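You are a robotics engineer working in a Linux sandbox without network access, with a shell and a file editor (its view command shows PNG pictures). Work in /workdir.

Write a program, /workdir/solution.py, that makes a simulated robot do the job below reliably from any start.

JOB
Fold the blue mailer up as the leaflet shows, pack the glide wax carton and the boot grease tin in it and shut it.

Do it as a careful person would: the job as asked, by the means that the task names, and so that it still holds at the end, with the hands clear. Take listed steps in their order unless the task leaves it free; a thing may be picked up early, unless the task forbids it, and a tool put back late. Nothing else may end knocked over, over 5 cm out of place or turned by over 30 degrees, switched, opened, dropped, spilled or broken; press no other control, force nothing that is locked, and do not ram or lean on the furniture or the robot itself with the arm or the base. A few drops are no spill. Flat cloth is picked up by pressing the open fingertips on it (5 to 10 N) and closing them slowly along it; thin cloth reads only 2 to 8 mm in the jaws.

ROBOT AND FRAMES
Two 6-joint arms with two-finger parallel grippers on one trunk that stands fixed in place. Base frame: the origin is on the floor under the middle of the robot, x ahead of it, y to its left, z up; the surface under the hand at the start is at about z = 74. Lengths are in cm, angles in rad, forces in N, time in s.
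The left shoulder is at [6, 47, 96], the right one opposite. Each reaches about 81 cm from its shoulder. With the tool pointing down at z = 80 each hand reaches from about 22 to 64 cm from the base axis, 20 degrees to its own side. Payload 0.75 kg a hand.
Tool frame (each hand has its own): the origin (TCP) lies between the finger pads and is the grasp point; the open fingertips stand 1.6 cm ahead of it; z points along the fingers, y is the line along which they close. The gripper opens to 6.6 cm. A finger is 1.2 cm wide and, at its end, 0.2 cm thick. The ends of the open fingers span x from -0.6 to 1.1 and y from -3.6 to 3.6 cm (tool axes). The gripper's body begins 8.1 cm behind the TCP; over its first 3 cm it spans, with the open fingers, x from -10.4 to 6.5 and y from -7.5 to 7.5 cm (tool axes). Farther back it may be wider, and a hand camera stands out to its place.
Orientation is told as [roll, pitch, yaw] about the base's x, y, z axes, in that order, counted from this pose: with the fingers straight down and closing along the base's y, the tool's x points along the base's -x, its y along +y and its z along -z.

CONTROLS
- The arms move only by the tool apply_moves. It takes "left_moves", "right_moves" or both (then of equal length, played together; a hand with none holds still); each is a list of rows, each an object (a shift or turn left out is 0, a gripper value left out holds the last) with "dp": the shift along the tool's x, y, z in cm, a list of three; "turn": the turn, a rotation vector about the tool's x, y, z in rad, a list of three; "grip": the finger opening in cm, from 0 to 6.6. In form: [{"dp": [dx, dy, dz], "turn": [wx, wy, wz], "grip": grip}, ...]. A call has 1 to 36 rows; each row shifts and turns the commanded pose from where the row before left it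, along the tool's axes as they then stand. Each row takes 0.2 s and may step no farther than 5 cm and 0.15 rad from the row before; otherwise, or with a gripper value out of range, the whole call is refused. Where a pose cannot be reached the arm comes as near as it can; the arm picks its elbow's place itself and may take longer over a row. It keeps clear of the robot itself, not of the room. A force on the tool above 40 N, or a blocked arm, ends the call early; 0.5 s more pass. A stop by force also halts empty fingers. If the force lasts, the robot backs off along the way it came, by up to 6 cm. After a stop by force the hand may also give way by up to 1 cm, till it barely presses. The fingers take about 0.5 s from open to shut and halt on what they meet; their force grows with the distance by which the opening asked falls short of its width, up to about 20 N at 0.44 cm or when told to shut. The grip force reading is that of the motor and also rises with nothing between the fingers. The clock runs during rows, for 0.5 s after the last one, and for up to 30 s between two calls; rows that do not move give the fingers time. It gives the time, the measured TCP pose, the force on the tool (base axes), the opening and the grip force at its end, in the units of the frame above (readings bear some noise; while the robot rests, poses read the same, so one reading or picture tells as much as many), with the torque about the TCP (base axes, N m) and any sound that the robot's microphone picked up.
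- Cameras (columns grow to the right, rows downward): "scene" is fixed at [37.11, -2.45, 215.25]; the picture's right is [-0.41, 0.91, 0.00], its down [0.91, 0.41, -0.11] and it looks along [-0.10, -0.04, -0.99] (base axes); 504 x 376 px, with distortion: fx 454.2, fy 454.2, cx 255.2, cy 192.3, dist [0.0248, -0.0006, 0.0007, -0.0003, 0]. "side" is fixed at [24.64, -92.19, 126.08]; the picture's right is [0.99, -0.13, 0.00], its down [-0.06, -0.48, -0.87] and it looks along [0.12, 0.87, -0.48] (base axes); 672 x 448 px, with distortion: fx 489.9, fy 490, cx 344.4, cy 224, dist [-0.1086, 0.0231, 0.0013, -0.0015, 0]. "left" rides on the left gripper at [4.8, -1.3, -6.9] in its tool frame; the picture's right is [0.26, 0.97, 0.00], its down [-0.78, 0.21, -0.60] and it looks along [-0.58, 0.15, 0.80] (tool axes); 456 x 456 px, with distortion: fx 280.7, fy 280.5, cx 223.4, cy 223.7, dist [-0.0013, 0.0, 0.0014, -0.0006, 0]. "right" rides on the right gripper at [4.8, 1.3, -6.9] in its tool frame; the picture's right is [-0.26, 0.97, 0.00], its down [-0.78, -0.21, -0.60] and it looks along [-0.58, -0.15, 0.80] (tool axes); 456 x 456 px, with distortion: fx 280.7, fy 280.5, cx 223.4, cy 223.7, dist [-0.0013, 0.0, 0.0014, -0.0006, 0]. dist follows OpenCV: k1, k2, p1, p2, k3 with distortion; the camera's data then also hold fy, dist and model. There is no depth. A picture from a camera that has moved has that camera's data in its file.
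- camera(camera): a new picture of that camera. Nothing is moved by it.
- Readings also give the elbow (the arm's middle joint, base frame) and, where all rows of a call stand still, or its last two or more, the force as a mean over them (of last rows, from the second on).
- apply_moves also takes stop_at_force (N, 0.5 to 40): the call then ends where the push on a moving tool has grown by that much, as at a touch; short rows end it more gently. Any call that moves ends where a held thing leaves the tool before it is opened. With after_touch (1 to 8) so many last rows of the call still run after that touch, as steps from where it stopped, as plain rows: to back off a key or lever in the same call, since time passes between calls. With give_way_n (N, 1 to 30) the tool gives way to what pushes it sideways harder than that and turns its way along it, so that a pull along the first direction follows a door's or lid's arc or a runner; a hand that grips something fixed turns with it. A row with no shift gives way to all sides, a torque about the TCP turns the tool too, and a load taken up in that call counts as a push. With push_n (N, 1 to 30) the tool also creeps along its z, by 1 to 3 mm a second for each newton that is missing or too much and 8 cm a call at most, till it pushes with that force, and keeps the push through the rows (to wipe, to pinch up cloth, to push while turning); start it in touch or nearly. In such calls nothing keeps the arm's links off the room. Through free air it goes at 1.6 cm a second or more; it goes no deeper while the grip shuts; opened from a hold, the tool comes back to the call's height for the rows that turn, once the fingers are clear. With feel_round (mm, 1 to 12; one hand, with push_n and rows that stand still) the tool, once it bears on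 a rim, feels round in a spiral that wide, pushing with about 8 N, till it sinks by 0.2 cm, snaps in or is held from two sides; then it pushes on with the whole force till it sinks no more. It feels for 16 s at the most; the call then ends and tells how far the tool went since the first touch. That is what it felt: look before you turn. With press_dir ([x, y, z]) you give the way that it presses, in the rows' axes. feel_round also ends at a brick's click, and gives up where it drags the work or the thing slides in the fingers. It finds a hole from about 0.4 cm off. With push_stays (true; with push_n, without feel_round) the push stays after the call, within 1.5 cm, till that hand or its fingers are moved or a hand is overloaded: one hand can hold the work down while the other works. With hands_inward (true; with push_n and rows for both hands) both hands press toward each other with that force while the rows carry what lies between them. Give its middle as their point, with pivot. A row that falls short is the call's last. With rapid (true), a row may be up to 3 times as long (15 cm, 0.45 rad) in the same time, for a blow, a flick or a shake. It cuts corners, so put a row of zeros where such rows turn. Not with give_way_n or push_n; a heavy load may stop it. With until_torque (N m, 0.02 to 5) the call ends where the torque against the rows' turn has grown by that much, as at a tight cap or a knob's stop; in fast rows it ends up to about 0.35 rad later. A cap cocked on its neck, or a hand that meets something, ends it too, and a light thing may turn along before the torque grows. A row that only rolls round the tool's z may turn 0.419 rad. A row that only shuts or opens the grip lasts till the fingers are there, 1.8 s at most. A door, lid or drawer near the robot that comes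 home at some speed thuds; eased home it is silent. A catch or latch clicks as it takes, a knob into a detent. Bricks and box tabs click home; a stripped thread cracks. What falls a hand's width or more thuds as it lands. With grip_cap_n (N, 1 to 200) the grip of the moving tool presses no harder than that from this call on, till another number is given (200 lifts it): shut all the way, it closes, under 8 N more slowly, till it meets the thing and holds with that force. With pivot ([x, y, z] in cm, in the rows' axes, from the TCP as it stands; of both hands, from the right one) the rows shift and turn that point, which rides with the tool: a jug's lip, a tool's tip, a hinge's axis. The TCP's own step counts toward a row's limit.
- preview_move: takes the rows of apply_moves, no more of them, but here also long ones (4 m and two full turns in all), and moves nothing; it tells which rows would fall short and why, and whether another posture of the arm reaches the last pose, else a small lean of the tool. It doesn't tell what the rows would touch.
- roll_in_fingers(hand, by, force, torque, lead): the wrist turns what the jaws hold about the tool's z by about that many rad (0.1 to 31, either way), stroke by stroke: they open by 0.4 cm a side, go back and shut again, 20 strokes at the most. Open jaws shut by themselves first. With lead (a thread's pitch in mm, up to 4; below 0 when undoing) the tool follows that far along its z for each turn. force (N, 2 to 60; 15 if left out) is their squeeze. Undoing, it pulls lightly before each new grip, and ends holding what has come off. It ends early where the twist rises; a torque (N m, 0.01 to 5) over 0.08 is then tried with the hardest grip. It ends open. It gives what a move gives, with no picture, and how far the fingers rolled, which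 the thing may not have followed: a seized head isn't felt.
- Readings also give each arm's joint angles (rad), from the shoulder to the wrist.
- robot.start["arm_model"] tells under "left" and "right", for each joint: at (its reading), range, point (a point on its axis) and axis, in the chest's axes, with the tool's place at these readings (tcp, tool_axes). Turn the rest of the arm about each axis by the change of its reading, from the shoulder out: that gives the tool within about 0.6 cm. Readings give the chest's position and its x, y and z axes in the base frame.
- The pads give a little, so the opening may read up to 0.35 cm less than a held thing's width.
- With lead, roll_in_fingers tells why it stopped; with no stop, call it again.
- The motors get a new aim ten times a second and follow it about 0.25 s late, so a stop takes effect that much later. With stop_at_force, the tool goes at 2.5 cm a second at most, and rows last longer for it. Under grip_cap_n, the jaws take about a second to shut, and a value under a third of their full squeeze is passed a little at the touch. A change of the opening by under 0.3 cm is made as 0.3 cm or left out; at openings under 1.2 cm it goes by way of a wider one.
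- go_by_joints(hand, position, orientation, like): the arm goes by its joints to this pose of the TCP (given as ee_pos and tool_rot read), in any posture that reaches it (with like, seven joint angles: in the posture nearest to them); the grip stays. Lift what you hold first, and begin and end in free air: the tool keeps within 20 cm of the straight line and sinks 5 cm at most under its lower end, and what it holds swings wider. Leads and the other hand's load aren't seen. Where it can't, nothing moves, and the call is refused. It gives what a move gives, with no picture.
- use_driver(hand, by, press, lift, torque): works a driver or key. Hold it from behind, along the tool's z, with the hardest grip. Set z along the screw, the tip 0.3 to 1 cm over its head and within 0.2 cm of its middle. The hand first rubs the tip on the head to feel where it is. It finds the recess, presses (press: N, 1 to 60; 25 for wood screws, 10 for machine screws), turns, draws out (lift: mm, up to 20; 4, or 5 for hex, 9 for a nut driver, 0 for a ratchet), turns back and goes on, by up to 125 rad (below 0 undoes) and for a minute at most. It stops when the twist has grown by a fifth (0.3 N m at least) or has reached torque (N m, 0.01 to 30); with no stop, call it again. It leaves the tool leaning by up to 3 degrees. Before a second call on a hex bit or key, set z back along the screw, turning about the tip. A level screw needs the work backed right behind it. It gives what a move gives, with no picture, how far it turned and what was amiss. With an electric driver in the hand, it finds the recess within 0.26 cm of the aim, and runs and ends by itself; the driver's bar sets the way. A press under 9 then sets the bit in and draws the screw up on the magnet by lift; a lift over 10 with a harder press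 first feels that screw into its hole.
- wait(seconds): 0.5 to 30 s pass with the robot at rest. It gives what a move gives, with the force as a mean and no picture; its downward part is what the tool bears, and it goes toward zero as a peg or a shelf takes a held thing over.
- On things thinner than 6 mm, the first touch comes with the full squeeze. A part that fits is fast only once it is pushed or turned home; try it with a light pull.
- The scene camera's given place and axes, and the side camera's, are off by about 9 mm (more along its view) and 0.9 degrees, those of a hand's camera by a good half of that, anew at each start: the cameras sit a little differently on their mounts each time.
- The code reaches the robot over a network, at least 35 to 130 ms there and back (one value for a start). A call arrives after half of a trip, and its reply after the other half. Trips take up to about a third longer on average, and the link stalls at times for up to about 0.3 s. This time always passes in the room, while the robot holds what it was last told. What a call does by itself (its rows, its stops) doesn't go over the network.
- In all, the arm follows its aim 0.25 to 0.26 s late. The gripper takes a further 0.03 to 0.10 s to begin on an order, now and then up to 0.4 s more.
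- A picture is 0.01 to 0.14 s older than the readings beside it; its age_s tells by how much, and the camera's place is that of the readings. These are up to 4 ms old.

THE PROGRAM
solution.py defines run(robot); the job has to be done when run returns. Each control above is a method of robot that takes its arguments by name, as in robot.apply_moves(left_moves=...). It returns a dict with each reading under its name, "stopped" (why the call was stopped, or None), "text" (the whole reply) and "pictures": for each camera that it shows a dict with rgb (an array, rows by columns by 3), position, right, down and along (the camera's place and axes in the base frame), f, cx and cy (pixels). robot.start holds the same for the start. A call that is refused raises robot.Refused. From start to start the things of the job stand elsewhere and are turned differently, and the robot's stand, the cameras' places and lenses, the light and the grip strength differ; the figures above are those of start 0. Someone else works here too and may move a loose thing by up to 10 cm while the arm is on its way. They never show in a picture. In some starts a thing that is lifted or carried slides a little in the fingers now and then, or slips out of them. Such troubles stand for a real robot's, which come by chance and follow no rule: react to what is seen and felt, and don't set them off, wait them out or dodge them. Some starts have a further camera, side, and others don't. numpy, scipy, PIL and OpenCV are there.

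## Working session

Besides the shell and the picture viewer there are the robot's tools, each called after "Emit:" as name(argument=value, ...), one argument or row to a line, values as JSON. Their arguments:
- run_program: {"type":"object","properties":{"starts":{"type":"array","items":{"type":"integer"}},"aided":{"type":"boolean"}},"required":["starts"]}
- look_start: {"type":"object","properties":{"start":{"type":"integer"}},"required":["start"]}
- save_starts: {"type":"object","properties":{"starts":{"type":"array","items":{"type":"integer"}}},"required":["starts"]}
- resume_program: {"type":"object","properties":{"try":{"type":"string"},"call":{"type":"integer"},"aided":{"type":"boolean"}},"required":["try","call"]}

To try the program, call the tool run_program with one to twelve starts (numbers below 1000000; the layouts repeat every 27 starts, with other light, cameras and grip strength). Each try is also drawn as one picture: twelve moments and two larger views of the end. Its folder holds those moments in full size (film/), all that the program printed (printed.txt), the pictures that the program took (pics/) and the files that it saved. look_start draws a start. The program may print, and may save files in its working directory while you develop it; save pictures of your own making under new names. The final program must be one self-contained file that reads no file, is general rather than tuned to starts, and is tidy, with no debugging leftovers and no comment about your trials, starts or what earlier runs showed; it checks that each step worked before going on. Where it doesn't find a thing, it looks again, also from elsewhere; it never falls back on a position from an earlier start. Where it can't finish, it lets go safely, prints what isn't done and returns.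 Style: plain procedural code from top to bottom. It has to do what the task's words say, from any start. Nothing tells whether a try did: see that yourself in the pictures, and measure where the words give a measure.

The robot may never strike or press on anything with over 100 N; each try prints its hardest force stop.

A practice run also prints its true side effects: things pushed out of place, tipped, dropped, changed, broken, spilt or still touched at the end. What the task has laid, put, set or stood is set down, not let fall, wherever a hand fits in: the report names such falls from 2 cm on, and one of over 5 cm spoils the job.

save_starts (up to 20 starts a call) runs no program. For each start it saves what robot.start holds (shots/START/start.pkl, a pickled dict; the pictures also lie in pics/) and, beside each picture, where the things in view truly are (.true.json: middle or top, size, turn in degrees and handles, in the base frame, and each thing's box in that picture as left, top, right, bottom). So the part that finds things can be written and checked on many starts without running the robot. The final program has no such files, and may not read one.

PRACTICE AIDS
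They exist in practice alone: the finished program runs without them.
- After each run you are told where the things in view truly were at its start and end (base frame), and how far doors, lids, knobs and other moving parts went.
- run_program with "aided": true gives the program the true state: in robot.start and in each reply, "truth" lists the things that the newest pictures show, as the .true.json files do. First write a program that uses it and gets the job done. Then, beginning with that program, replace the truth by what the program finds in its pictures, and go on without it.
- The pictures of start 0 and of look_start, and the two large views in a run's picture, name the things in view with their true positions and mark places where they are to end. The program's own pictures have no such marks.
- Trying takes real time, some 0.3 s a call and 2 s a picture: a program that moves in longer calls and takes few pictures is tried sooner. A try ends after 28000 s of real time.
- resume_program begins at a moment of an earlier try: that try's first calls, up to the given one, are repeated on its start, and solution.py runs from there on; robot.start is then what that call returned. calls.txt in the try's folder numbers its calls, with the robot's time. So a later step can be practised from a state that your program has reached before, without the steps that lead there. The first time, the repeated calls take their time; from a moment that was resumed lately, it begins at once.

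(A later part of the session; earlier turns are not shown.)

View /workdir/v/a.png

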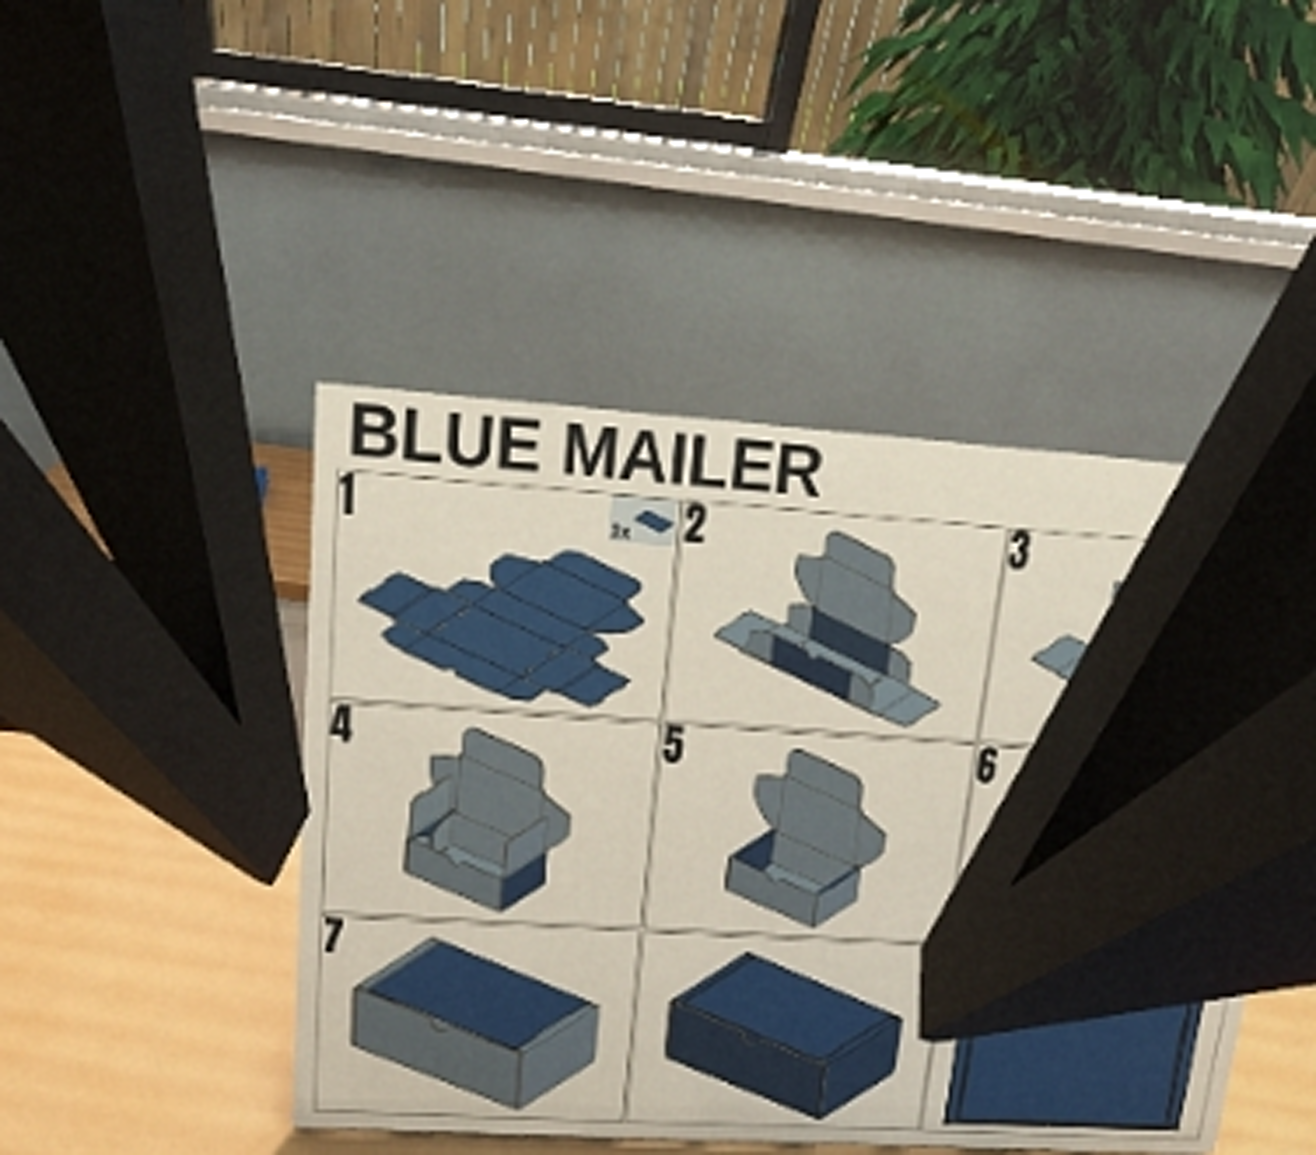

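View /workdir/v/b.png

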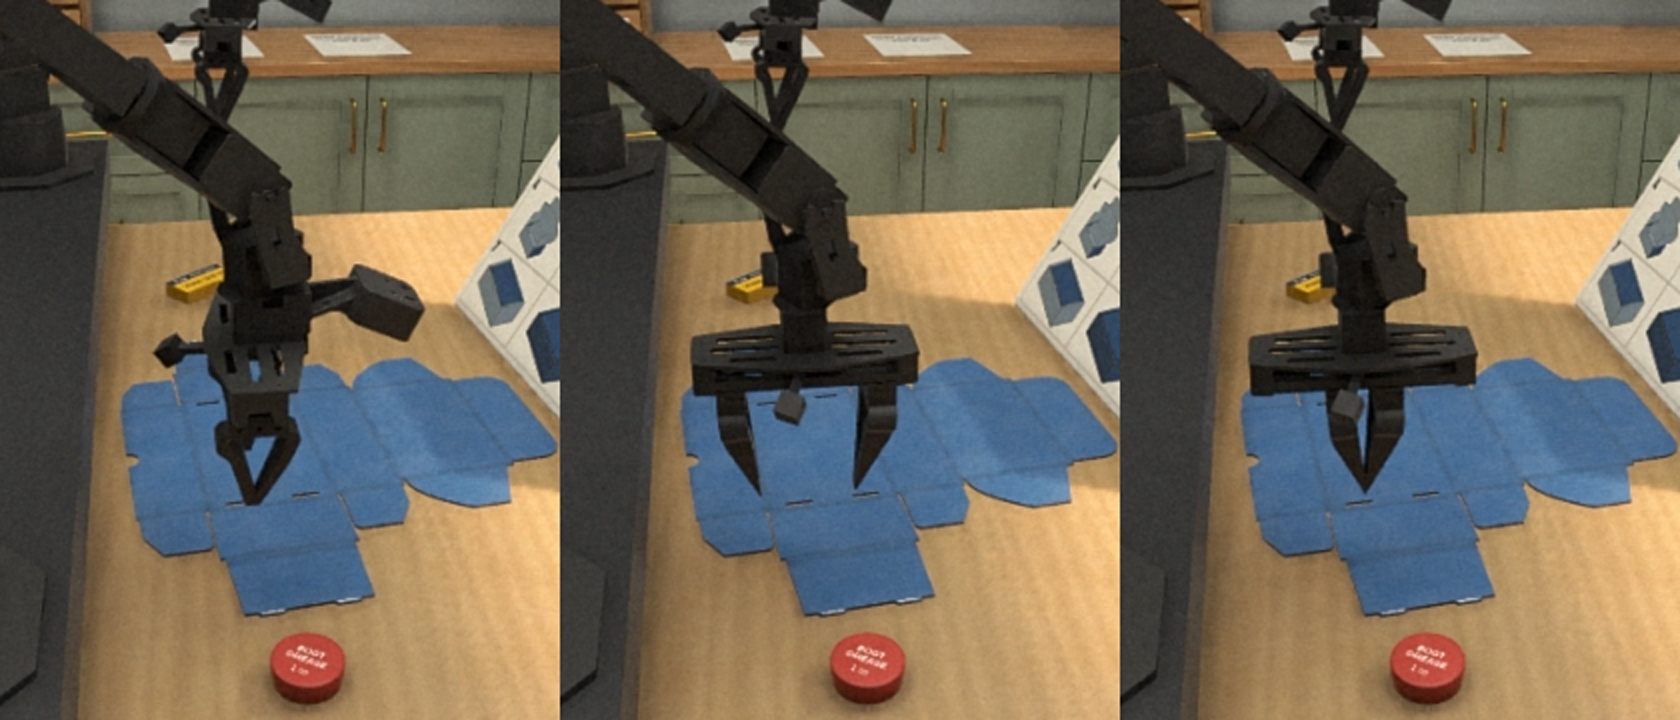

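```bash
cd /workdir; cat > dev/cam.py <<'EOF'
import numpy as np, cv2, json, pickle, glob
def loadpic(path):
    c=json.load(open(path+'.json')); c['rgb']=cv2.imread(path+'.png')[:,:,::-1].copy(); return c
def camR(c): return np.array([c['right'],c['down'],c['along']],float)
def proj(c,P):
    q=(np.asarray(P,float)-np.array(c['position']))@camR(c).T
    z=np.maximum(q[...,2],1e-3)
    x=q[...,0]/z;y=q[...,1]/z
    k1,k2,p1,p2,k3=c['dist'];r2=x*x+y*y
    d=1+k1*r2+k2*r2*r2
    return np.stack([c['f']*(x*d+2*p1*x*y+p2*(r2+2*x*x))+c['cx'],c['fy']*(y*d+p1*(r2+2*y*y)+2*p2*x*y)+c['cy']],-1)
def truth(s):
    seen={}
    for f in glob.glob(f'/workdir/shots/{s}/pics/*.true.json'):
        for t in json.load(open(f))['things']: seen[t['name'].replace('blue mailer ','')]=t
    return seen
EOF
python3 -c "
import sys; sys.path.insert(0,'dev')
from cam import *
acc={}
for s in range(27):
    T=truth(s); m=T['blue mailer']; c=np.array(m['centre'])
    # refine the yaw from the two side hinges
    a=np.radians(m['yaw']+90)
    if 'left inner wall' in T and 'right inner wall' in T:
        d=np.array(T['left inner wall']['centre'])-T['right inner wall']['centre']; a=np.arctan2(d[1],d[0])-np.pi/2
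    R=np.array([[np.cos(a),np.sin(a),0],[-np.sin(a),np.cos(a),0],[0,0,1]])
    for n,t in T.items():
        if 'moves' in t:
            acc.setdefault(n,[]).append(np.r_[R@(t['pivot']-c),R@(t['centre']-c),R@((t.get('handles') or [c])[0]-c)][[0,1,3,4,6,7]])
for n in sorted(acc): print(n,len(acc[n]),np.round(np.mean(acc[n],0),2),np.round(np.std(acc[n],0).max(),2))
ims=[]
for s in range(27):
    c=loadpic(f'shots/{s}/pics/000_scene')
    X,Y=np.meshgrid(np.arange(85,0,-0.4),np.arange(60,-60,-0.4),indexing='ij')
    uv=proj(c,np.stack([X,Y,X*0+74],-1)).astype(np.float32)
    im=cv2.remap(c['rgb'][:,:,::-1],uv[...,0],uv[...,1],cv2.INTER_LINEAR)
    for x in (20,40,60): cv2.line(im,(0,int((85-x)/0.4)),(10,int((85-x)/0.4)),(0,255,0),1)
    cv2.putText(im,str(s),(5,205),0,0.6,(0,255,255),2)
    ims.append(im)
ims+= [ims[0]*0]*3
cv2.imwrite('v/a.png',np.vstack([np.hstack(ims[i*5:i*5+5]) for i in range(6)]))
print([ (s,np.round(loadpic(f'shots/{s}/pics/000_scene')['position']).tolist(),np.round(loadpic(f'shots/{s}/pics/000_side')['position']).tolist()) for s in range(0,27,2)])
"
```

```text
back wall 27 [ 5.65 -0.    8.81  0.01  0.    0.  ] 0.05
front wall 14 [-5.66 -0.02 -8.79 -0.02  0.    0.  ] 0.05
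left back ear 22 [ 8.86  9.01  8.66 11.51  8.26 13.46] 0.04
left front ear 21 [-8.89  8.98 -8.69 11.48 -8.29 13.43] 0.06
left inner wall 22 [-2.000e-02  1.630e+01 -1.000e-02  1.941e+01 -2.000e-02  2.174e+01] 0.05
left lid wing 15 [17.25  8.22 17.46 10.53 18.61 12.81] 0.06
left outer wall 26 [-1.000e-02  9.330e+00 -3.000e-02  1.249e+01  0.000e+00  0.000e+00] 0.05
left wall top 24 [-1.000e-02  1.562e+01 -2.000e-02  1.598e+01  0.000e+00  0.000e+00] 0.05
lid 14 [1.194e+01 1.000e-02 1.743e+01 1.000e-02 0.000e+00 0.000e+00] 0.08
right back ear 25 [  8.87  -8.99   8.66 -11.49   8.27 -13.44] 0.05
right front ear 16 [ -8.87  -8.99  -8.67 -11.51  -8.27 -13.45] 0.08
right inner wall 24 [-1.000e-02 -1.631e+01 -0.000e+00 -1.942e+01 -0.000e+00 -2.174e+01] 0.08
right lid wing 18 [ 17.28  -8.2   17.48 -10.52  18.6  -12.8 ] 0.07
right outer wall 25 [ -0.    -9.34   0.   -12.49   0.     0.  ] 0.05
right wall top 25 [-1.000e-02 -1.563e+01  1.000e-02 -1.599e+01  0.000e+00  0.000e+00] 0.07
tuck flap 6 [ 2.290e+01 -1.000e-02  2.570e+01  1.000e-02  2.771e+01  0.000e+00] 0.16
[(0, [37.0, -2.0, 215.0], [25.0, -92.0, 126.0]), (2, [11.0, -6.0, 173.0], [6.0, 84.0, 125.0]), (4, [1.0, -6.0, 173.0], [94.0, -73.0, 106.0]), (6, [17.0, -30.0, 184.0], [104.0, 75.0, 115.0]), (8, [14.0, -14.0, 170.0], [13.0, 75.0, 115.0]), (10, [22.0, -32.0, 172.0], [7.0, -87.0, 108.0]), (12, [24.0, -12.0, 211.0], [10.0, -117.0, 134.0]), (14, [10.0, -24.0, 206.0], [32.0, -80.0, 115.0]), (16, [16.0, -29.0, 177.0], [11.0, 72.0, 121.0]), (18, [1.0, 2.0, 177.0], [16.0, 96.0, 109.0]), (20, [-0.0, 19.0, 210.0], [8.0, 91.0, 110.0]), (22, [16.0, -14.0, 177.0], [75.0, 109.0, 129.0]), (24, [52.0, 1.0, 173.0], [18.0, 89.0, 114.0]), (26, [16.0, -42.0, 203.0], [28.0, 72.0, 105.0])]
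```

View /workdir/v/a.png

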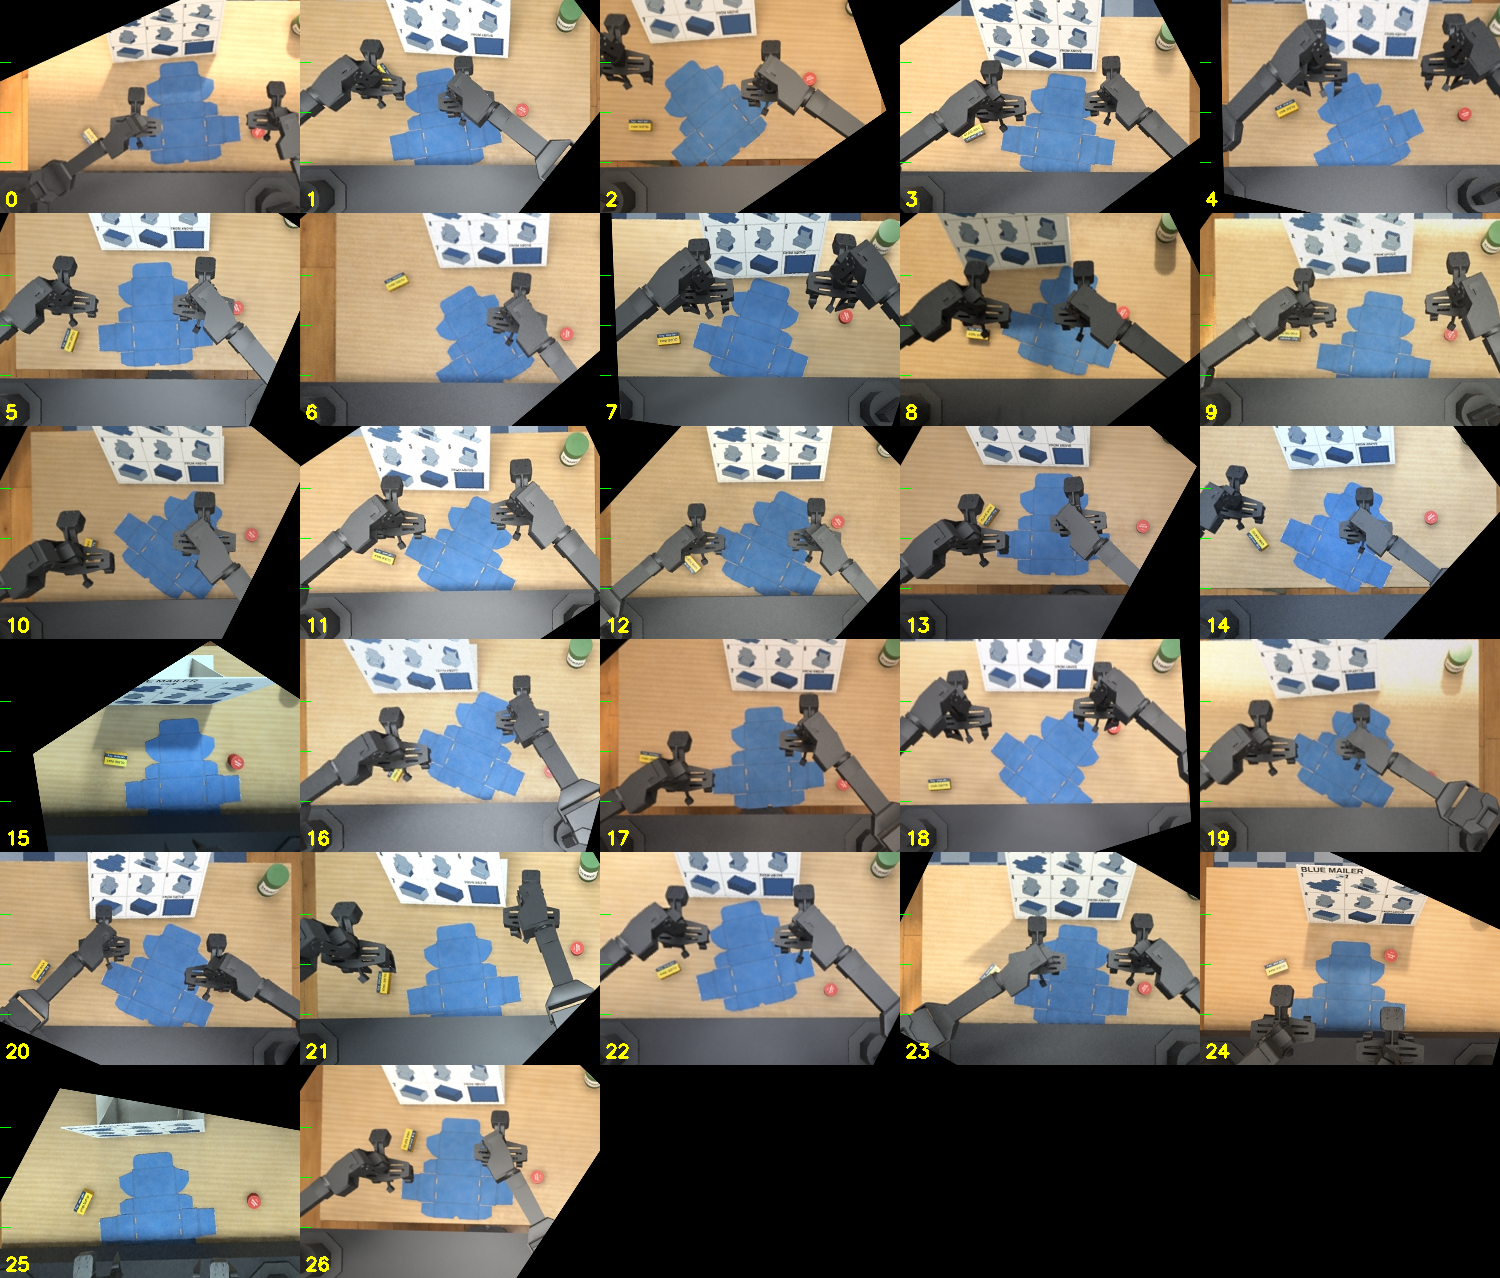

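```bash
cd /workdir; python3 -c "
import sys; sys.path.insert(0,'dev')
from cam import *
ims=[]
for s,n in ((15,'scene'),(25,'scene'),(15,'side'),(4,'side'),(6,'side'),(22,'side')):
    c=loadpic(f'shots/{s}/pics/000_{n}'); print(s,n,c['position'],c['rgb'].shape)
    im=c['rgb'][:,:,::-1].copy()
    for z,col in ((83.3,(0,255,0)),):
        uv=proj(c,[[16,y,z] for y in range(-60,61,5)])
        for p in uv: cv2.circle(im,tuple(int(round(a)) for a in p),1,col,-1)
    ims.append(cv2.resize(im,(672,448)))
cv2.imwrite('v/a.png',np.vstack([np.hstack(ims[i*2:i*2+2]) for i in range(3)]))
for s in range(27):
    d=pickle.load(open(f'shots/{s}/start.pkl','rb')); print(s,d['left_ee_pos'],d['left_tool_rot'],d['right_ee_pos'],d['right_tool_rot'],d['chest position'],d['pictures']['scene']['rgb'].shape,round(d['pictures']['scene']['f']),round(d['pictures']['left']['f']))
" | cut -c1-170
```

```text
15 scene [82.13, 25.21, 143.36] (376, 504, 3)
25 scene [106.69, -21.95, 180.38] (376, 504, 3)
15 side [15.18, -87.62, 106.47] (448, 672, 3)
4 side [93.62, -72.88, 106.04] (448, 672, 3)
6 side [104.34, 74.93, 114.51] (448, 672, 3)
22 side [75.24, 109.38, 129.46] (448, 672, 3)
0 [35.18, 2.38, 103.08] [0.016, 0.011, -0.005] [37.4, -37.91, 102.82] [-0.003, 0.012, 0.0] [0.0, -0.02, 96.0] (376, 504, 3) 454 281
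1 [39.25, 13.89, 96.75] [0.011, 0.014, -0.003] [33.47, -11.0, 98.59] [-0.012, 0.009, 0.004] [0.01, -0.02, 95.98] (376, 504, 3) 338 281
2 [42.18, 31.35, 99.12] [0.003, 0.014, -0.002] [34.42, -7.36, 100.09] [-0.012, 0.01, 0.005] [0.0, -0.01, 96.03] (376, 504, 3) 385 281
3 [33.96, 9.52, 101.28] [0.014, 0.01, -0.003] [35.97, -21.06, 98.37] [-0.01, 0.012, 0.005] [-0.0, 0.0, 96.0] (376, 504, 3) 413 281
4 [34.92, 4.74, 103.52] [0.014, 0.009, -0.005] [37.42, -28.9, 102.47] [-0.009, 0.012, 0.003] [-0.0, -0.01, 95.99] (376, 504, 3) 403 281
5 [38.77, 15.35, 97.77] [0.012, 0.012, -0.003] [36.09, -20.98, 103.64] [-0.009, 0.009, 0.004] [-0.02, 0.01, 95.99] (376, 504, 3) 342 281
6 [39.26, 61.55, 103.81] [-0.01, 0.024, 0.004] [33.11, -25.5, 105.15] [-0.009, 0.009, 0.002] [0.0, -0.01, 96.0] (376, 504, 3) 405 281
7 [33.94, 9.75, 103.61] [0.014, 0.009, -0.004] [35.29, -22.4, 103.75] [-0.01, 0.009, 0.002] [0.0, -0.01, 95.99] (376, 504, 3) 441 281
8 [33.29, 11.63, 101.22] [0.012, 0.011, -0.003] [31.71, -15.45, 103.7] [-0.012, 0.01, 0.004] [-0.0, 0.02, 96.0] (376, 504, 3) 359 281
9 [34.76, 5.12, 97.58] [0.012, 0.01, -0.004] [35.45, -32.83, 104.93] [-0.007, 0.011, 0.002] [0.01, -0.01, 95.99] (376, 504, 3) 276 281
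10 [28.63, 3.65, 105.24] [0.018, 0.009, -0.004] [32.87, -25.8, 104.41] [-0.009, 0.009, 0.004] [0.01, 0.02, 96.0] (376, 504, 3) 405 281
11 [33.74, 10.08, 102.78] [0.012, 0.012, -0.003] [35.44, -22.07, 107.15] [-0.009, 0.011, 0.004] [0.0, -0.01, 95.99] (376, 504, 3) 373 281
12 [33.89, 9.6, 99.61] [0.012, 0.01, -0.002] [34.78, -23.12, 104.28] [-0.009, 0.01, 0.002] [-0.02, -0.0, 96.0] (376, 504, 3) 508 281
13 [33.48, 11.06, 101.57] [0.012, 0.01, -0.002] [39.0, -14.4, 97.96] [-0.008, 0.012, 0.003] [0.01, 0.0, 95.98] (376, 504, 3) 405 281
14 [41.26, 28.25, 99.82] [0.007, 0.012, -0.002] [33.71, -10.22, 103.16] [-0.014, 0.011, 0.005] [0.01, -0.02, 96.01] (376, 504, 3) 508 281
15 [35.09, 3.52, 102.69] [0.016, 0.01, -0.004] [41.51, -36.0, 99.55] [-0.004, 0.011, 0.0] [0.0, -0.01, 95.99] (376, 504, 3) 395 281
16 [28.72, 1.68, 105.02] [0.015, 0.009, -0.007] [39.76, -29.97, 96.98] [-0.005, 0.012, 0.002] [-0.0, -0.0, 95.99] (376, 504, 3) 296 281
17 [27.11, 9.99, 107.28] [0.014, 0.009, -0.004] [36.33, -20.54, 105.0] [-0.01, 0.01, 0.004] [-0.0, -0.01, 95.99] (376, 504, 3) 306 281
18 [35.18, 22.45, 100.78] [0.008, 0.012, -0.002] [39.07, -14.44, 97.72] [-0.012, 0.009, 0.004] [0.01, -0.0, 96.0] (376, 504, 3) 388 281
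19 [31.06, 16.86, 106.58] [0.012, 0.009, -0.005] [34.46, -7.29, 96.64] [-0.012, 0.009, 0.005] [-0.01, -0.0, 96.0] (376, 504, 3) 291 281
20 [37.05, 19.2, 101.66] [0.012, 0.009, -0.002] [26.52, -11.38, 106.78] [-0.012, 0.007, 0.004] [-0.0, 0.02, 96.0] (376, 504, 3) 508 281
21 [28.27, 5.61, 107.38] [0.014, 0.009, -0.005] [40.44, -35.45, 99.18] [-0.005, 0.014, 0.002] [0.01, -0.0, 96.0] (376, 504, 3) 393 281
22 [39.39, 13.53, 96.52] [0.012, 0.011, -0.003] [36.91, -19.47, 102.08] [-0.009, 0.011, 0.005] [0.0, 0.02, 96.01] (376, 504, 3) 269 281
23 [34.92, 4.29, 99.52] [0.014, 0.011, -0.005] [35.56, -21.86, 100.73] [-0.009, 0.01, 0.004] [0.01, 0.03, 96.03] (376, 504, 3) 362 281
24 [31.09, 16.76, 104.36] [0.012, 0.011, -0.004] [27.41, -8.85, 107.09] [-0.012, 0.01, 0.005] [-0.01, 0.01, 95.99] (376, 504, 3) 349 281
25 [34.34, 7.9, 100.69] [0.012, 0.009, -0.004] [33.96, -24.43, 102.44] [-0.009, 0.007, 0.003] [0.01, -0.0, 96.0] (376, 504, 3) 508 281
26 [34.56, 6.8, 101.59] [0.014, 0.009, -0.003] [39.55, -26.48, 103.22] [-0.009, 0.013, 0.002] [0.0, -0.0, 96.0] (376, 504, 3) 508 281
```

View /workdir/v/a.png

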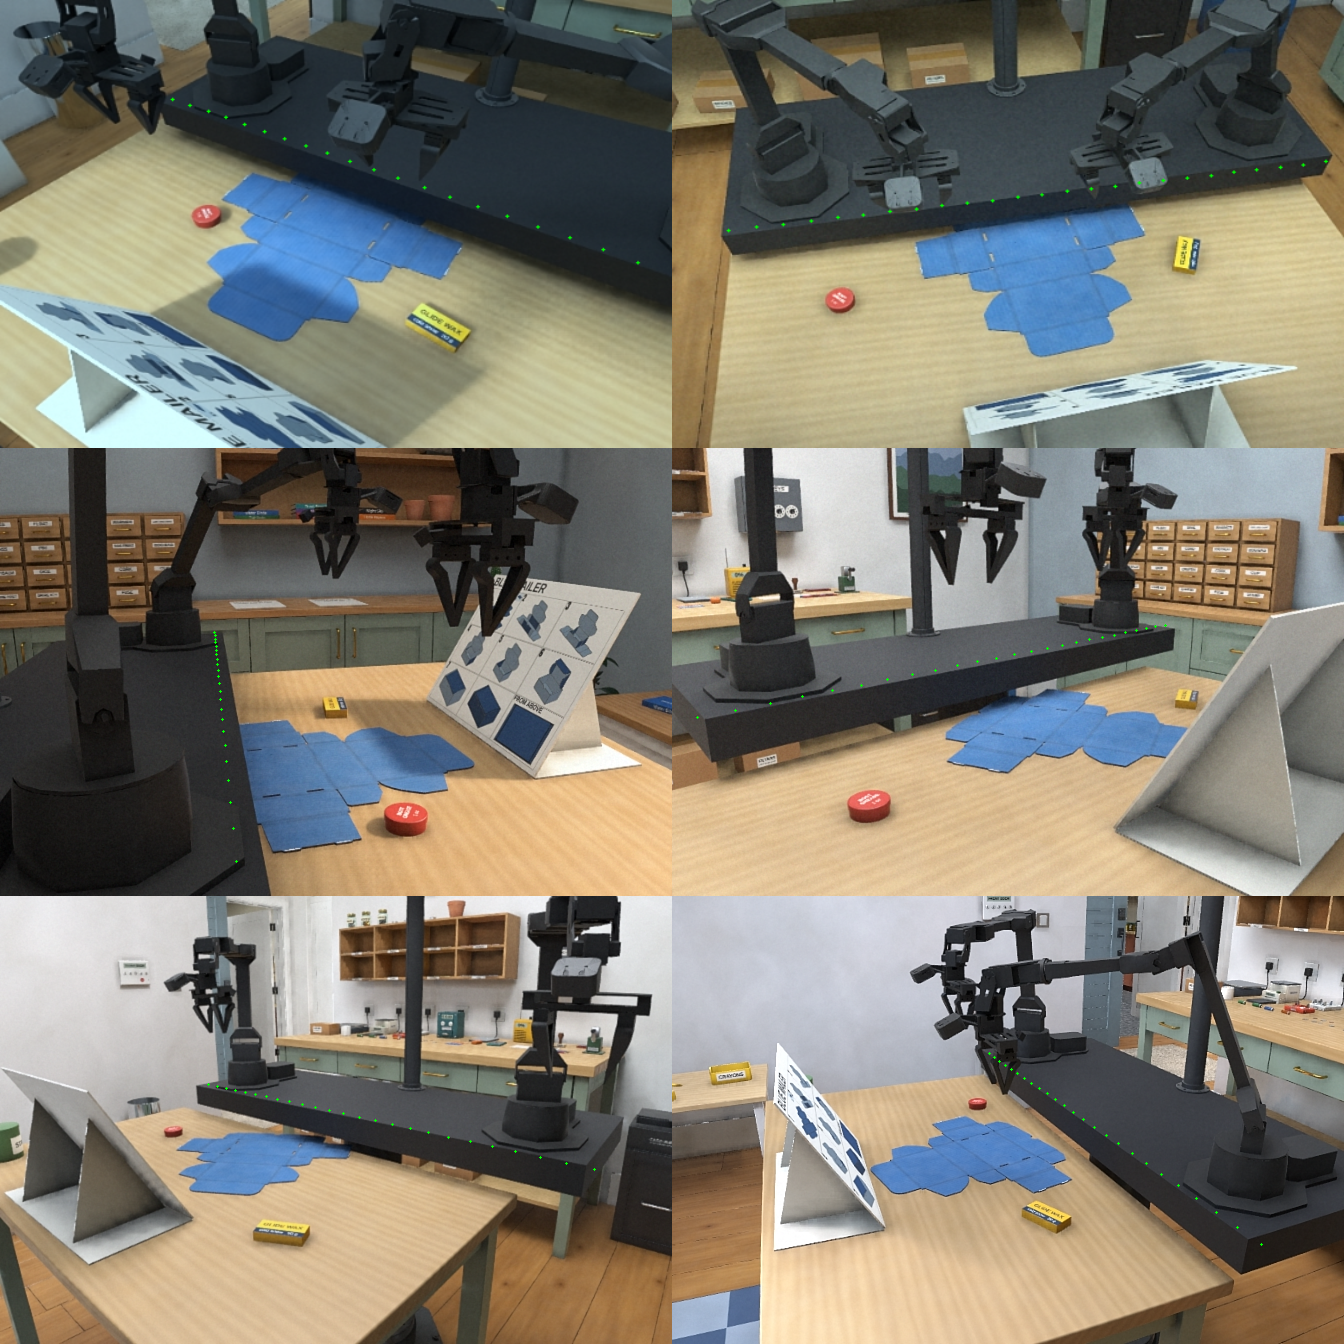

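```bash
cd /workdir; cat > dev/rect.py <<'EOF'
import sys; sys.path.insert(0,'/workdir/dev')
from cam import *
res=0.04
U,V=np.meshgrid(np.arange(31,-14,-res),np.arange(25,-25,-res),indexing='ij')
def frame(s):
    T=truth(s); m=T['blue mailer']; c=np.array(m['centre']); a=np.radians(m['yaw']+90)
    return c,a
def rect(c,cen,a,z=74.28):
    P=np.stack([cen[0]+U*np.cos(a)-V*np.sin(a),cen[1]+U*np.sin(a)+V*np.cos(a),U*0+z],-1)
    uv=proj(c,P).astype(np.float32)
    return cv2.remap(c['rgb'][:,:,::-1],uv[...,0],uv[...,1],cv2.INTER_CUBIC)
if __name__=='__main__':
    acc=[]
    for s in range(27):
        for n in ('scene','side'):
            c=loadpic(f'shots/{s}/pics/000_{n}'); im=rect(c,*frame(s)).astype(np.float32)
            b=(im[...,0]-im[...,2])/(im.sum(-1)+30)
            m=(b>0.08).astype(np.float32); valid=(np.abs(b)>0.08)|(im.sum(-1)>330)
            acc.append((im,m,valid,np.clip(b*5,-0.6,0.6)*(im.sum(-1)>0)))
    small=lambda a: cv2.GaussianBlur(cv2.resize(a,None,fx=0.25,fy=0.25,interpolation=cv2.INTER_AREA),(0,0),1.5)
    ref=np.median([small(a[3]) for a in acc],0)
    out=[]
    for im,m,valid,b in acc:
        W=np.eye(3,dtype=np.float32)
        try: cc,W=cv2.findTransformECC(ref,small(b),W,cv2.MOTION_HOMOGRAPHY,(3,60,1e-5),(small(valid.astype(np.float32))>0.7).astype(np.uint8),3)
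        except Exception: continue
        if cc<0.95: continue
        Sx=np.array([[.25,0,-.375],[0,.25,-.375],[0,0,1]]); W=np.linalg.inv(Sx)@W@Sx
        out.append(cv2.warpPerspective(im,W,im.shape[1::-1],flags=cv2.WARP_INVERSE_MAP|cv2.INTER_LINEAR).astype(np.uint8))
    print(len(out))
    med=np.median(out,0).astype(np.uint8)
    cv2.imwrite('v/blank_avg.png',med)
    for u in range(-12,31,2):
        y=int((31-u)/res); cv2.line(med,(0,y),(1250,y),(0,0,0) if u%10 else (0,0,255),1); cv2.putText(med,str(u),(2,y-2),0,0.5,(0,0,0),1)
    for v in range(-24,25,2):
        x=int((25-v)/res); cv2.line(med,(x,0),(x,1250),(0,0,0) if v%10 else (0,0,255),1); cv2.putText(med,str(v),(x+2,12),0,0.5,(0,0,0),1)
    cv2.imwrite('v/a.png',med)
EOF
python3 dev/rect.py
```

```text
34
```

View /workdir/v/a.png

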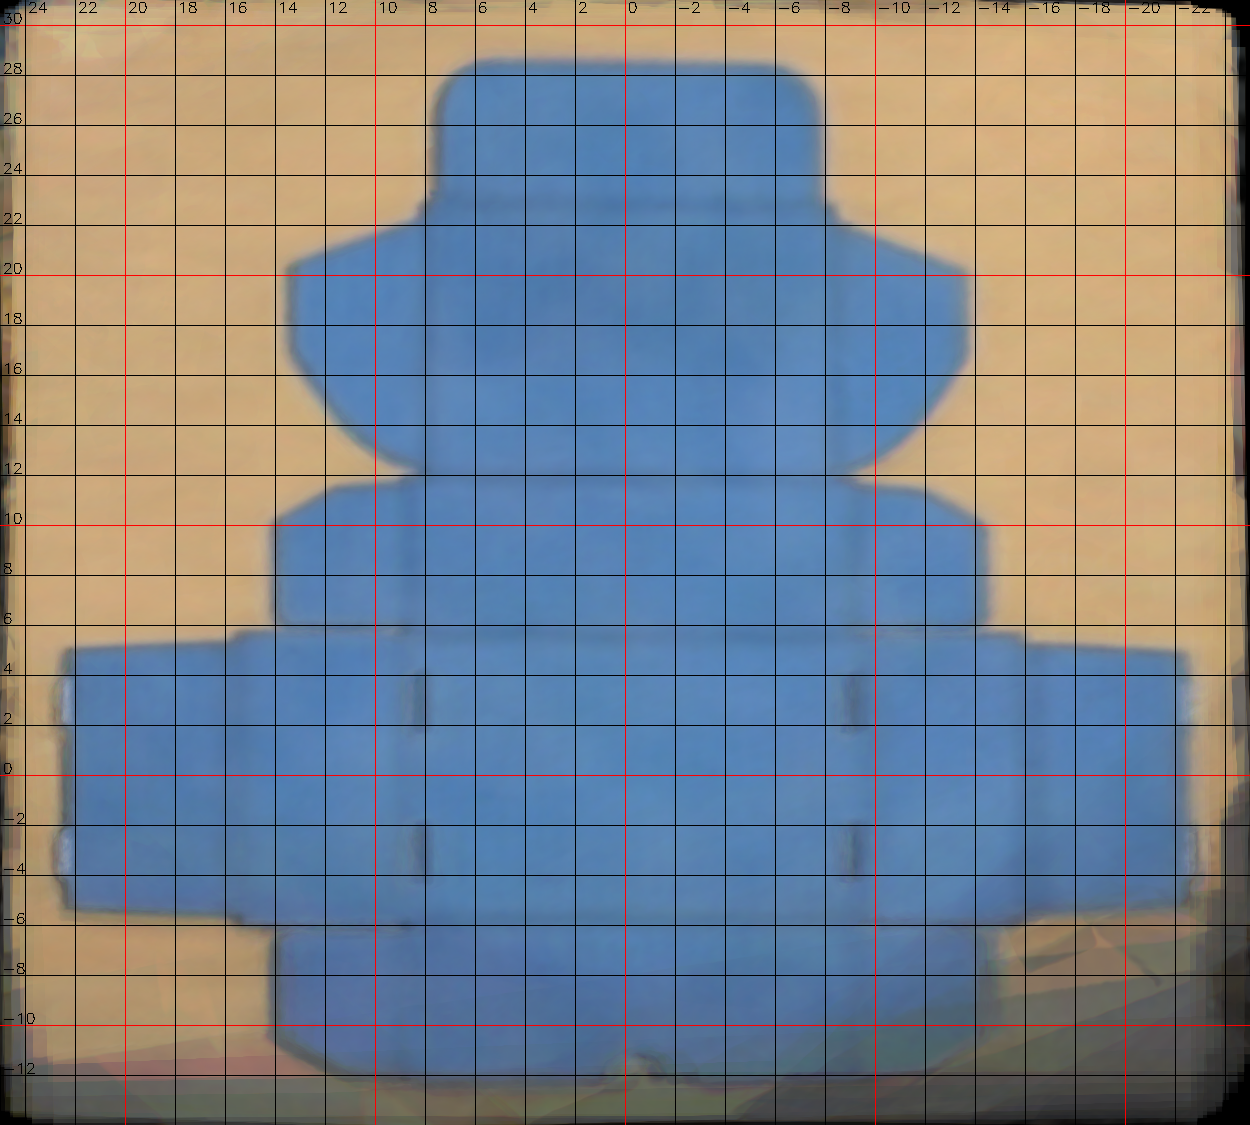

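```bash
cd /workdir; cat > dev/lib0.py <<'EOF'
import time
import numpy as np
import cv2
from scipy.spatial.transform import Rotation as Rot

R0 = np.diag([-1.0, 1.0, -1.0])
def rpy2R(r):
    return Rot.from_euler('xyz', r).as_matrix() @ R0
def R2rpy(R):
    return Rot.from_matrix(R @ R0).as_euler('xyz')
class S: pass
def log(*a):
    with open('log.txt', 'a') as f: print(*a, file=f)
def rr(a, n=2): return np.round(a, n).tolist()
def init(robot):
    S.robot = robot; S.last = robot.start; S.n = 0
    S.cmd = {h: pose(h) for h in ('left', 'right')}
    S.truth = {}
    note(robot.start)
def note(r):
    for t in r.get('truth') or []:
        S.truth[t['name'].replace('blue mailer ', '')] = t
SHORT = {'front wall': 'F', 'back wall': 'B', 'lid': 'L', 'tuck flap': 'T'}
def angles(r=None):
    out = []
    for t in (r or S.last).get('truth') or []:
        n = t['name'].replace('blue mailer ', '')
        if 'now' in t and abs(t['now']) > 0.9:
            out.append('%s=%d' % (SHORT.get(n) or ''.join(w[0] for w in n.split()), round(t['now'])))
        if n == 'blue mailer': out.append('M%s,%d,t%d' % (t['centre'], t['yaw'] + 90, t['tilt']))
    return ' '.join(sorted(out))
def pose(h, r=None):
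    r = r or S.last
    return np.array(r[h + '_ee_pos'], float), rpy2R(r[h + '_tool_rot'])
def rows_to(p0, Ra, p1, Rb, step=3.0, turn=0.12, n=None):
    rv = Rot.from_matrix(Ra.T @ Rb).as_rotvec()
    n = n or max(1, int(np.ceil(max(np.linalg.norm(p1 - p0) / step, np.linalg.norm(rv) / turn))))
    out = []
    for i in range(n):
        R = Ra @ Rot.from_rotvec(rv * i / n).as_matrix()
        out.append({'dp': (R.T @ (p1 - p0) / n).tolist(), 'turn': (rv / n).tolist()})
    return out
def go(h, p, R=None, grip=None, step=3.0, tag='', **kw):
    p0, Ra = S.cmd[h]
    R = Ra if R is None else R
    p = np.array(p, float)
    rows = rows_to(p0, Ra, p, R, step)
    if grip is not None: rows[0]['grip'] = grip
    S.last = r = S.robot.apply_moves(**{h + '_moves': rows}, **kw); S.n += 1
    note(r)
    S.cmd[h] = (p, R)
    q, Q = pose(h)
    log(S.n, tag, h[0], 'cmd', rr(p), 'err', rr(q - p), rr(np.degrees(Rot.from_matrix(Q @ R.T).as_rotvec()), 1), 'F', r[h + '_ft_force'], r['stopped'] or '', angles())
    if r['stopped'] or kw.get('push_n'):
        S.cmd[h] = (q, R); log(r['text'].split('\nleft_ee')[0], '|', r['text'].split('chest axes')[1][50:])
    return r
def rel(h, d, **kw): return go(h, S.cmd[h][0] + d, **kw)
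def pic(c):
    r = S.robot.camera(camera=c); S.n += 1; note(r); log(S.n, 'pic', c, angles(r)); return r['pictures'][c]
def frameR(z, y):
    z = np.array(z, float); z /= np.linalg.norm(z)
    y = np.array(y, float); y -= z * (y @ z); y /= np.linalg.norm(y)
    return np.stack([np.cross(y, z), y, z], 1)
EOF
cat dev/lib0.py > solution.py; cat >> solution.py <<'EOF'
def run(robot):
    init(robot)
    c = np.array(S.truth['blue mailer']['centre'])
    RL = frameR([0, -0.4, -1], [0, 1, 0])
    go('right', [37, -30, 98])
    go('left', [c[0], c[1] + 5, 88], RL, grip=0)
    pic('scene')
    go('left', [c[0], c[1] + 3, 78.5])
    for i in range(12): rel('left', [0, 0, -0.4])
    for i in range(2): rel('left', [0, 0, 0])
    th = np.radians(50)
    RR = frameR([0, np.sin(th), -np.cos(th)], [0, 1, 0])
    tip = RR @ [0.25, -3.4, 1.6]
    go('right', np.array([c[0], c[1] - 25, 84]) - tip, RR)
    pic('right')
    go('right', np.array([c[0], c[1] - 25, 76.5]) - tip)
    for i in range(9): rel('right', [0, 0, -0.4])
    pic('right'); pic('side')
    for i in range(14):
        rel('right', [0, 0.5, 0])
        if i % 4 == 3: pic('right')
    pic('side')
    for i in range(8): rel('right', [0, 0.5, 0.7])
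    pic('right'); pic('side')
EOF
```

```text
(no output)
```

Emit:
run_program(
  starts=[13],
  aided=true,
)

```text
start 13: the program ran to its end; ended at 45 s after 60 calls; force stops 1, the hardest at 40 N; side effects: coach mailer is still touched; picture: runs/004_start13/film.png
truly, at the start (base frame, cm): blue mailer middle [36.8, 0.3, 74.1], turned -91.0 degrees; glide wax carton middle [48.6, 25.7, 74.9], turned -35.0 degrees; blue mailer inside top [37.2, 0.2, 74.3], turned -91.0 degrees; boot grease tin middle [44.0, -35.3, 74.9], turned -97.0 degrees; blue mailer right wall top middle [36.5, -15.7, 74.1], turned to 0.0 degrees (shut 90.0, open 0.0); blue mailer right outer wall middle [36.6, -12.2, 74.1], turned to -0.0 degrees (shut 90.0, open 0.0); blue mailer right inner wall middle [36.5, -19.2, 74.1], turned to 0.0 degrees (shut 90.0, open 0.0); blue mailer right back ear middle [45.3, -11.4, 74.1], turned to 0.0 degrees (shut 90.0, open 0.0); blue mailer right front ear middle [27.9, -11.1, 74.1], turned to -0.0 degrees (shut 90.0, open 0.0); blue mailer left outer wall middle [37.0, 12.7, 74.1], turned to -0.0 degrees (shut 90.0, open 0.0); blue mailer left front ear middle [28.3, 11.9, 74.1], turned to -0.0 degrees (shut 90.0, open 0.0); blue mailer right lid wing middle [54.1, -10.6, 74.1], turned to 0.0 degrees (shut 90.0, open 0.0); blue mailer left wall top middle [37.1, 16.2, 74.1], turned to 0.0 degrees (shut 90.0, open 0.0); blue mailer back wall middle [45.6, 0.1, 74.1], turned to -0.0 degrees (shut 90.0, open 0.0); blue mailer left inner wall middle [37.2, 19.7, 74.1], turned to 0.0 degrees (shut 90.0, open 0.0); blue mailer front wall middle [28.0, 0.4, 74.1], turned to 0.0 degrees (shut 90.0, open 0.0)
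truly, at the end (base frame, cm): blue mailer middle [37.7, 3.4, 74.1], turned -96.0 degrees; glide wax carton middle [48.6, 25.7, 74.9], turned -35.0 degrees; blue mailer inside top [38.1, 3.4, 74.3], turned -96.0 degrees; boot grease tin middle [44.0, -35.3, 74.9], turned -97.0 degrees; blue mailer right wall top middle [35.9, -12.5, 74.2], turned to -0.0 degrees (shut 90.0, open 0.0); blue mailer right inner wall middle [35.6, -15.9, 74.2], turned to 0.0 degrees (shut 90.0, open 0.0); blue mailer back wall middle [46.5, 2.4, 74.1], turned to -0.0 degrees (shut 90.0, open 0.0); blue mailer right outer wall middle [36.3, -9.0, 74.2], turned to 0.0 degrees (shut 90.0, open 0.0); blue mailer front wall middle [29.0, 4.4, 74.2], turned to 0.0 degrees (shut 90.0, open 0.0); blue mailer right front ear middle [27.8, -7.0, 74.2], turned to 0.0 degrees (shut 90.0, open 0.0); blue mailer left outer wall middle [39.1, 15.8, 74.1], turned to -0.0 degrees (shut 90.0, open 0.0); blue mailer right back ear middle [45.1, -9.0, 74.2], turned to 0.0 degrees (shut 90.0, open 0.0); blue mailer left back ear middle [47.6, 13.9, 74.2], turned to 0.0 degrees (shut 90.0, open 0.0); blue mailer left front ear middle [30.4, 15.8, 74.2], turned to 0.0 degrees (shut 90.0, open 0.0); blue mailer left wall top middle [39.5, 19.3, 74.2], turned to 0.0 degrees (shut 90.0, open 0.0); blue mailer lid middle [55.1, 1.5, 74.1], turned to -0.0 degrees (shut 90.0, open 0.0)
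truly, parts that move: blue mailer right wall top turns from 90 (shut) to 0 (open) degrees: 0 at the start, 0 to 0 on the way, -0 at the end; blue mailer right outer wall turns from 90 (shut) to 0 (open) degrees: -0 at the start, -0 to -0 on the way, 0 at the end; blue mailer right inner wall turns from 90 (shut) to 0 (open) degrees: 0 at the start, 0 to 0 on the way, 0 at the end; blue mailer right back ear turns from 90 (shut) to 0 (open) degrees: 0 at the start, 0 to 0 on the way, 0 at the end; blue mailer right front ear turns from 90 (shut) to 0 (open) degrees: -0 at the start, -0 to -0 on the way, 0 at the end; blue mailer left outer wall turns from 90 (shut) to 0 (open) degrees: -0 at the start, -0 to -0 on the way, -0 at the end; blue mailer left front ear turns from 90 (shut) to 0 (open) degrees: -0 at the start, -0 to -0 on the way, 0 at the end; blue mailer right lid wing turns from 90 (shut) to 0 (open) degrees: 0 at the start, 0 to 0 on the way, 0 at the end
```

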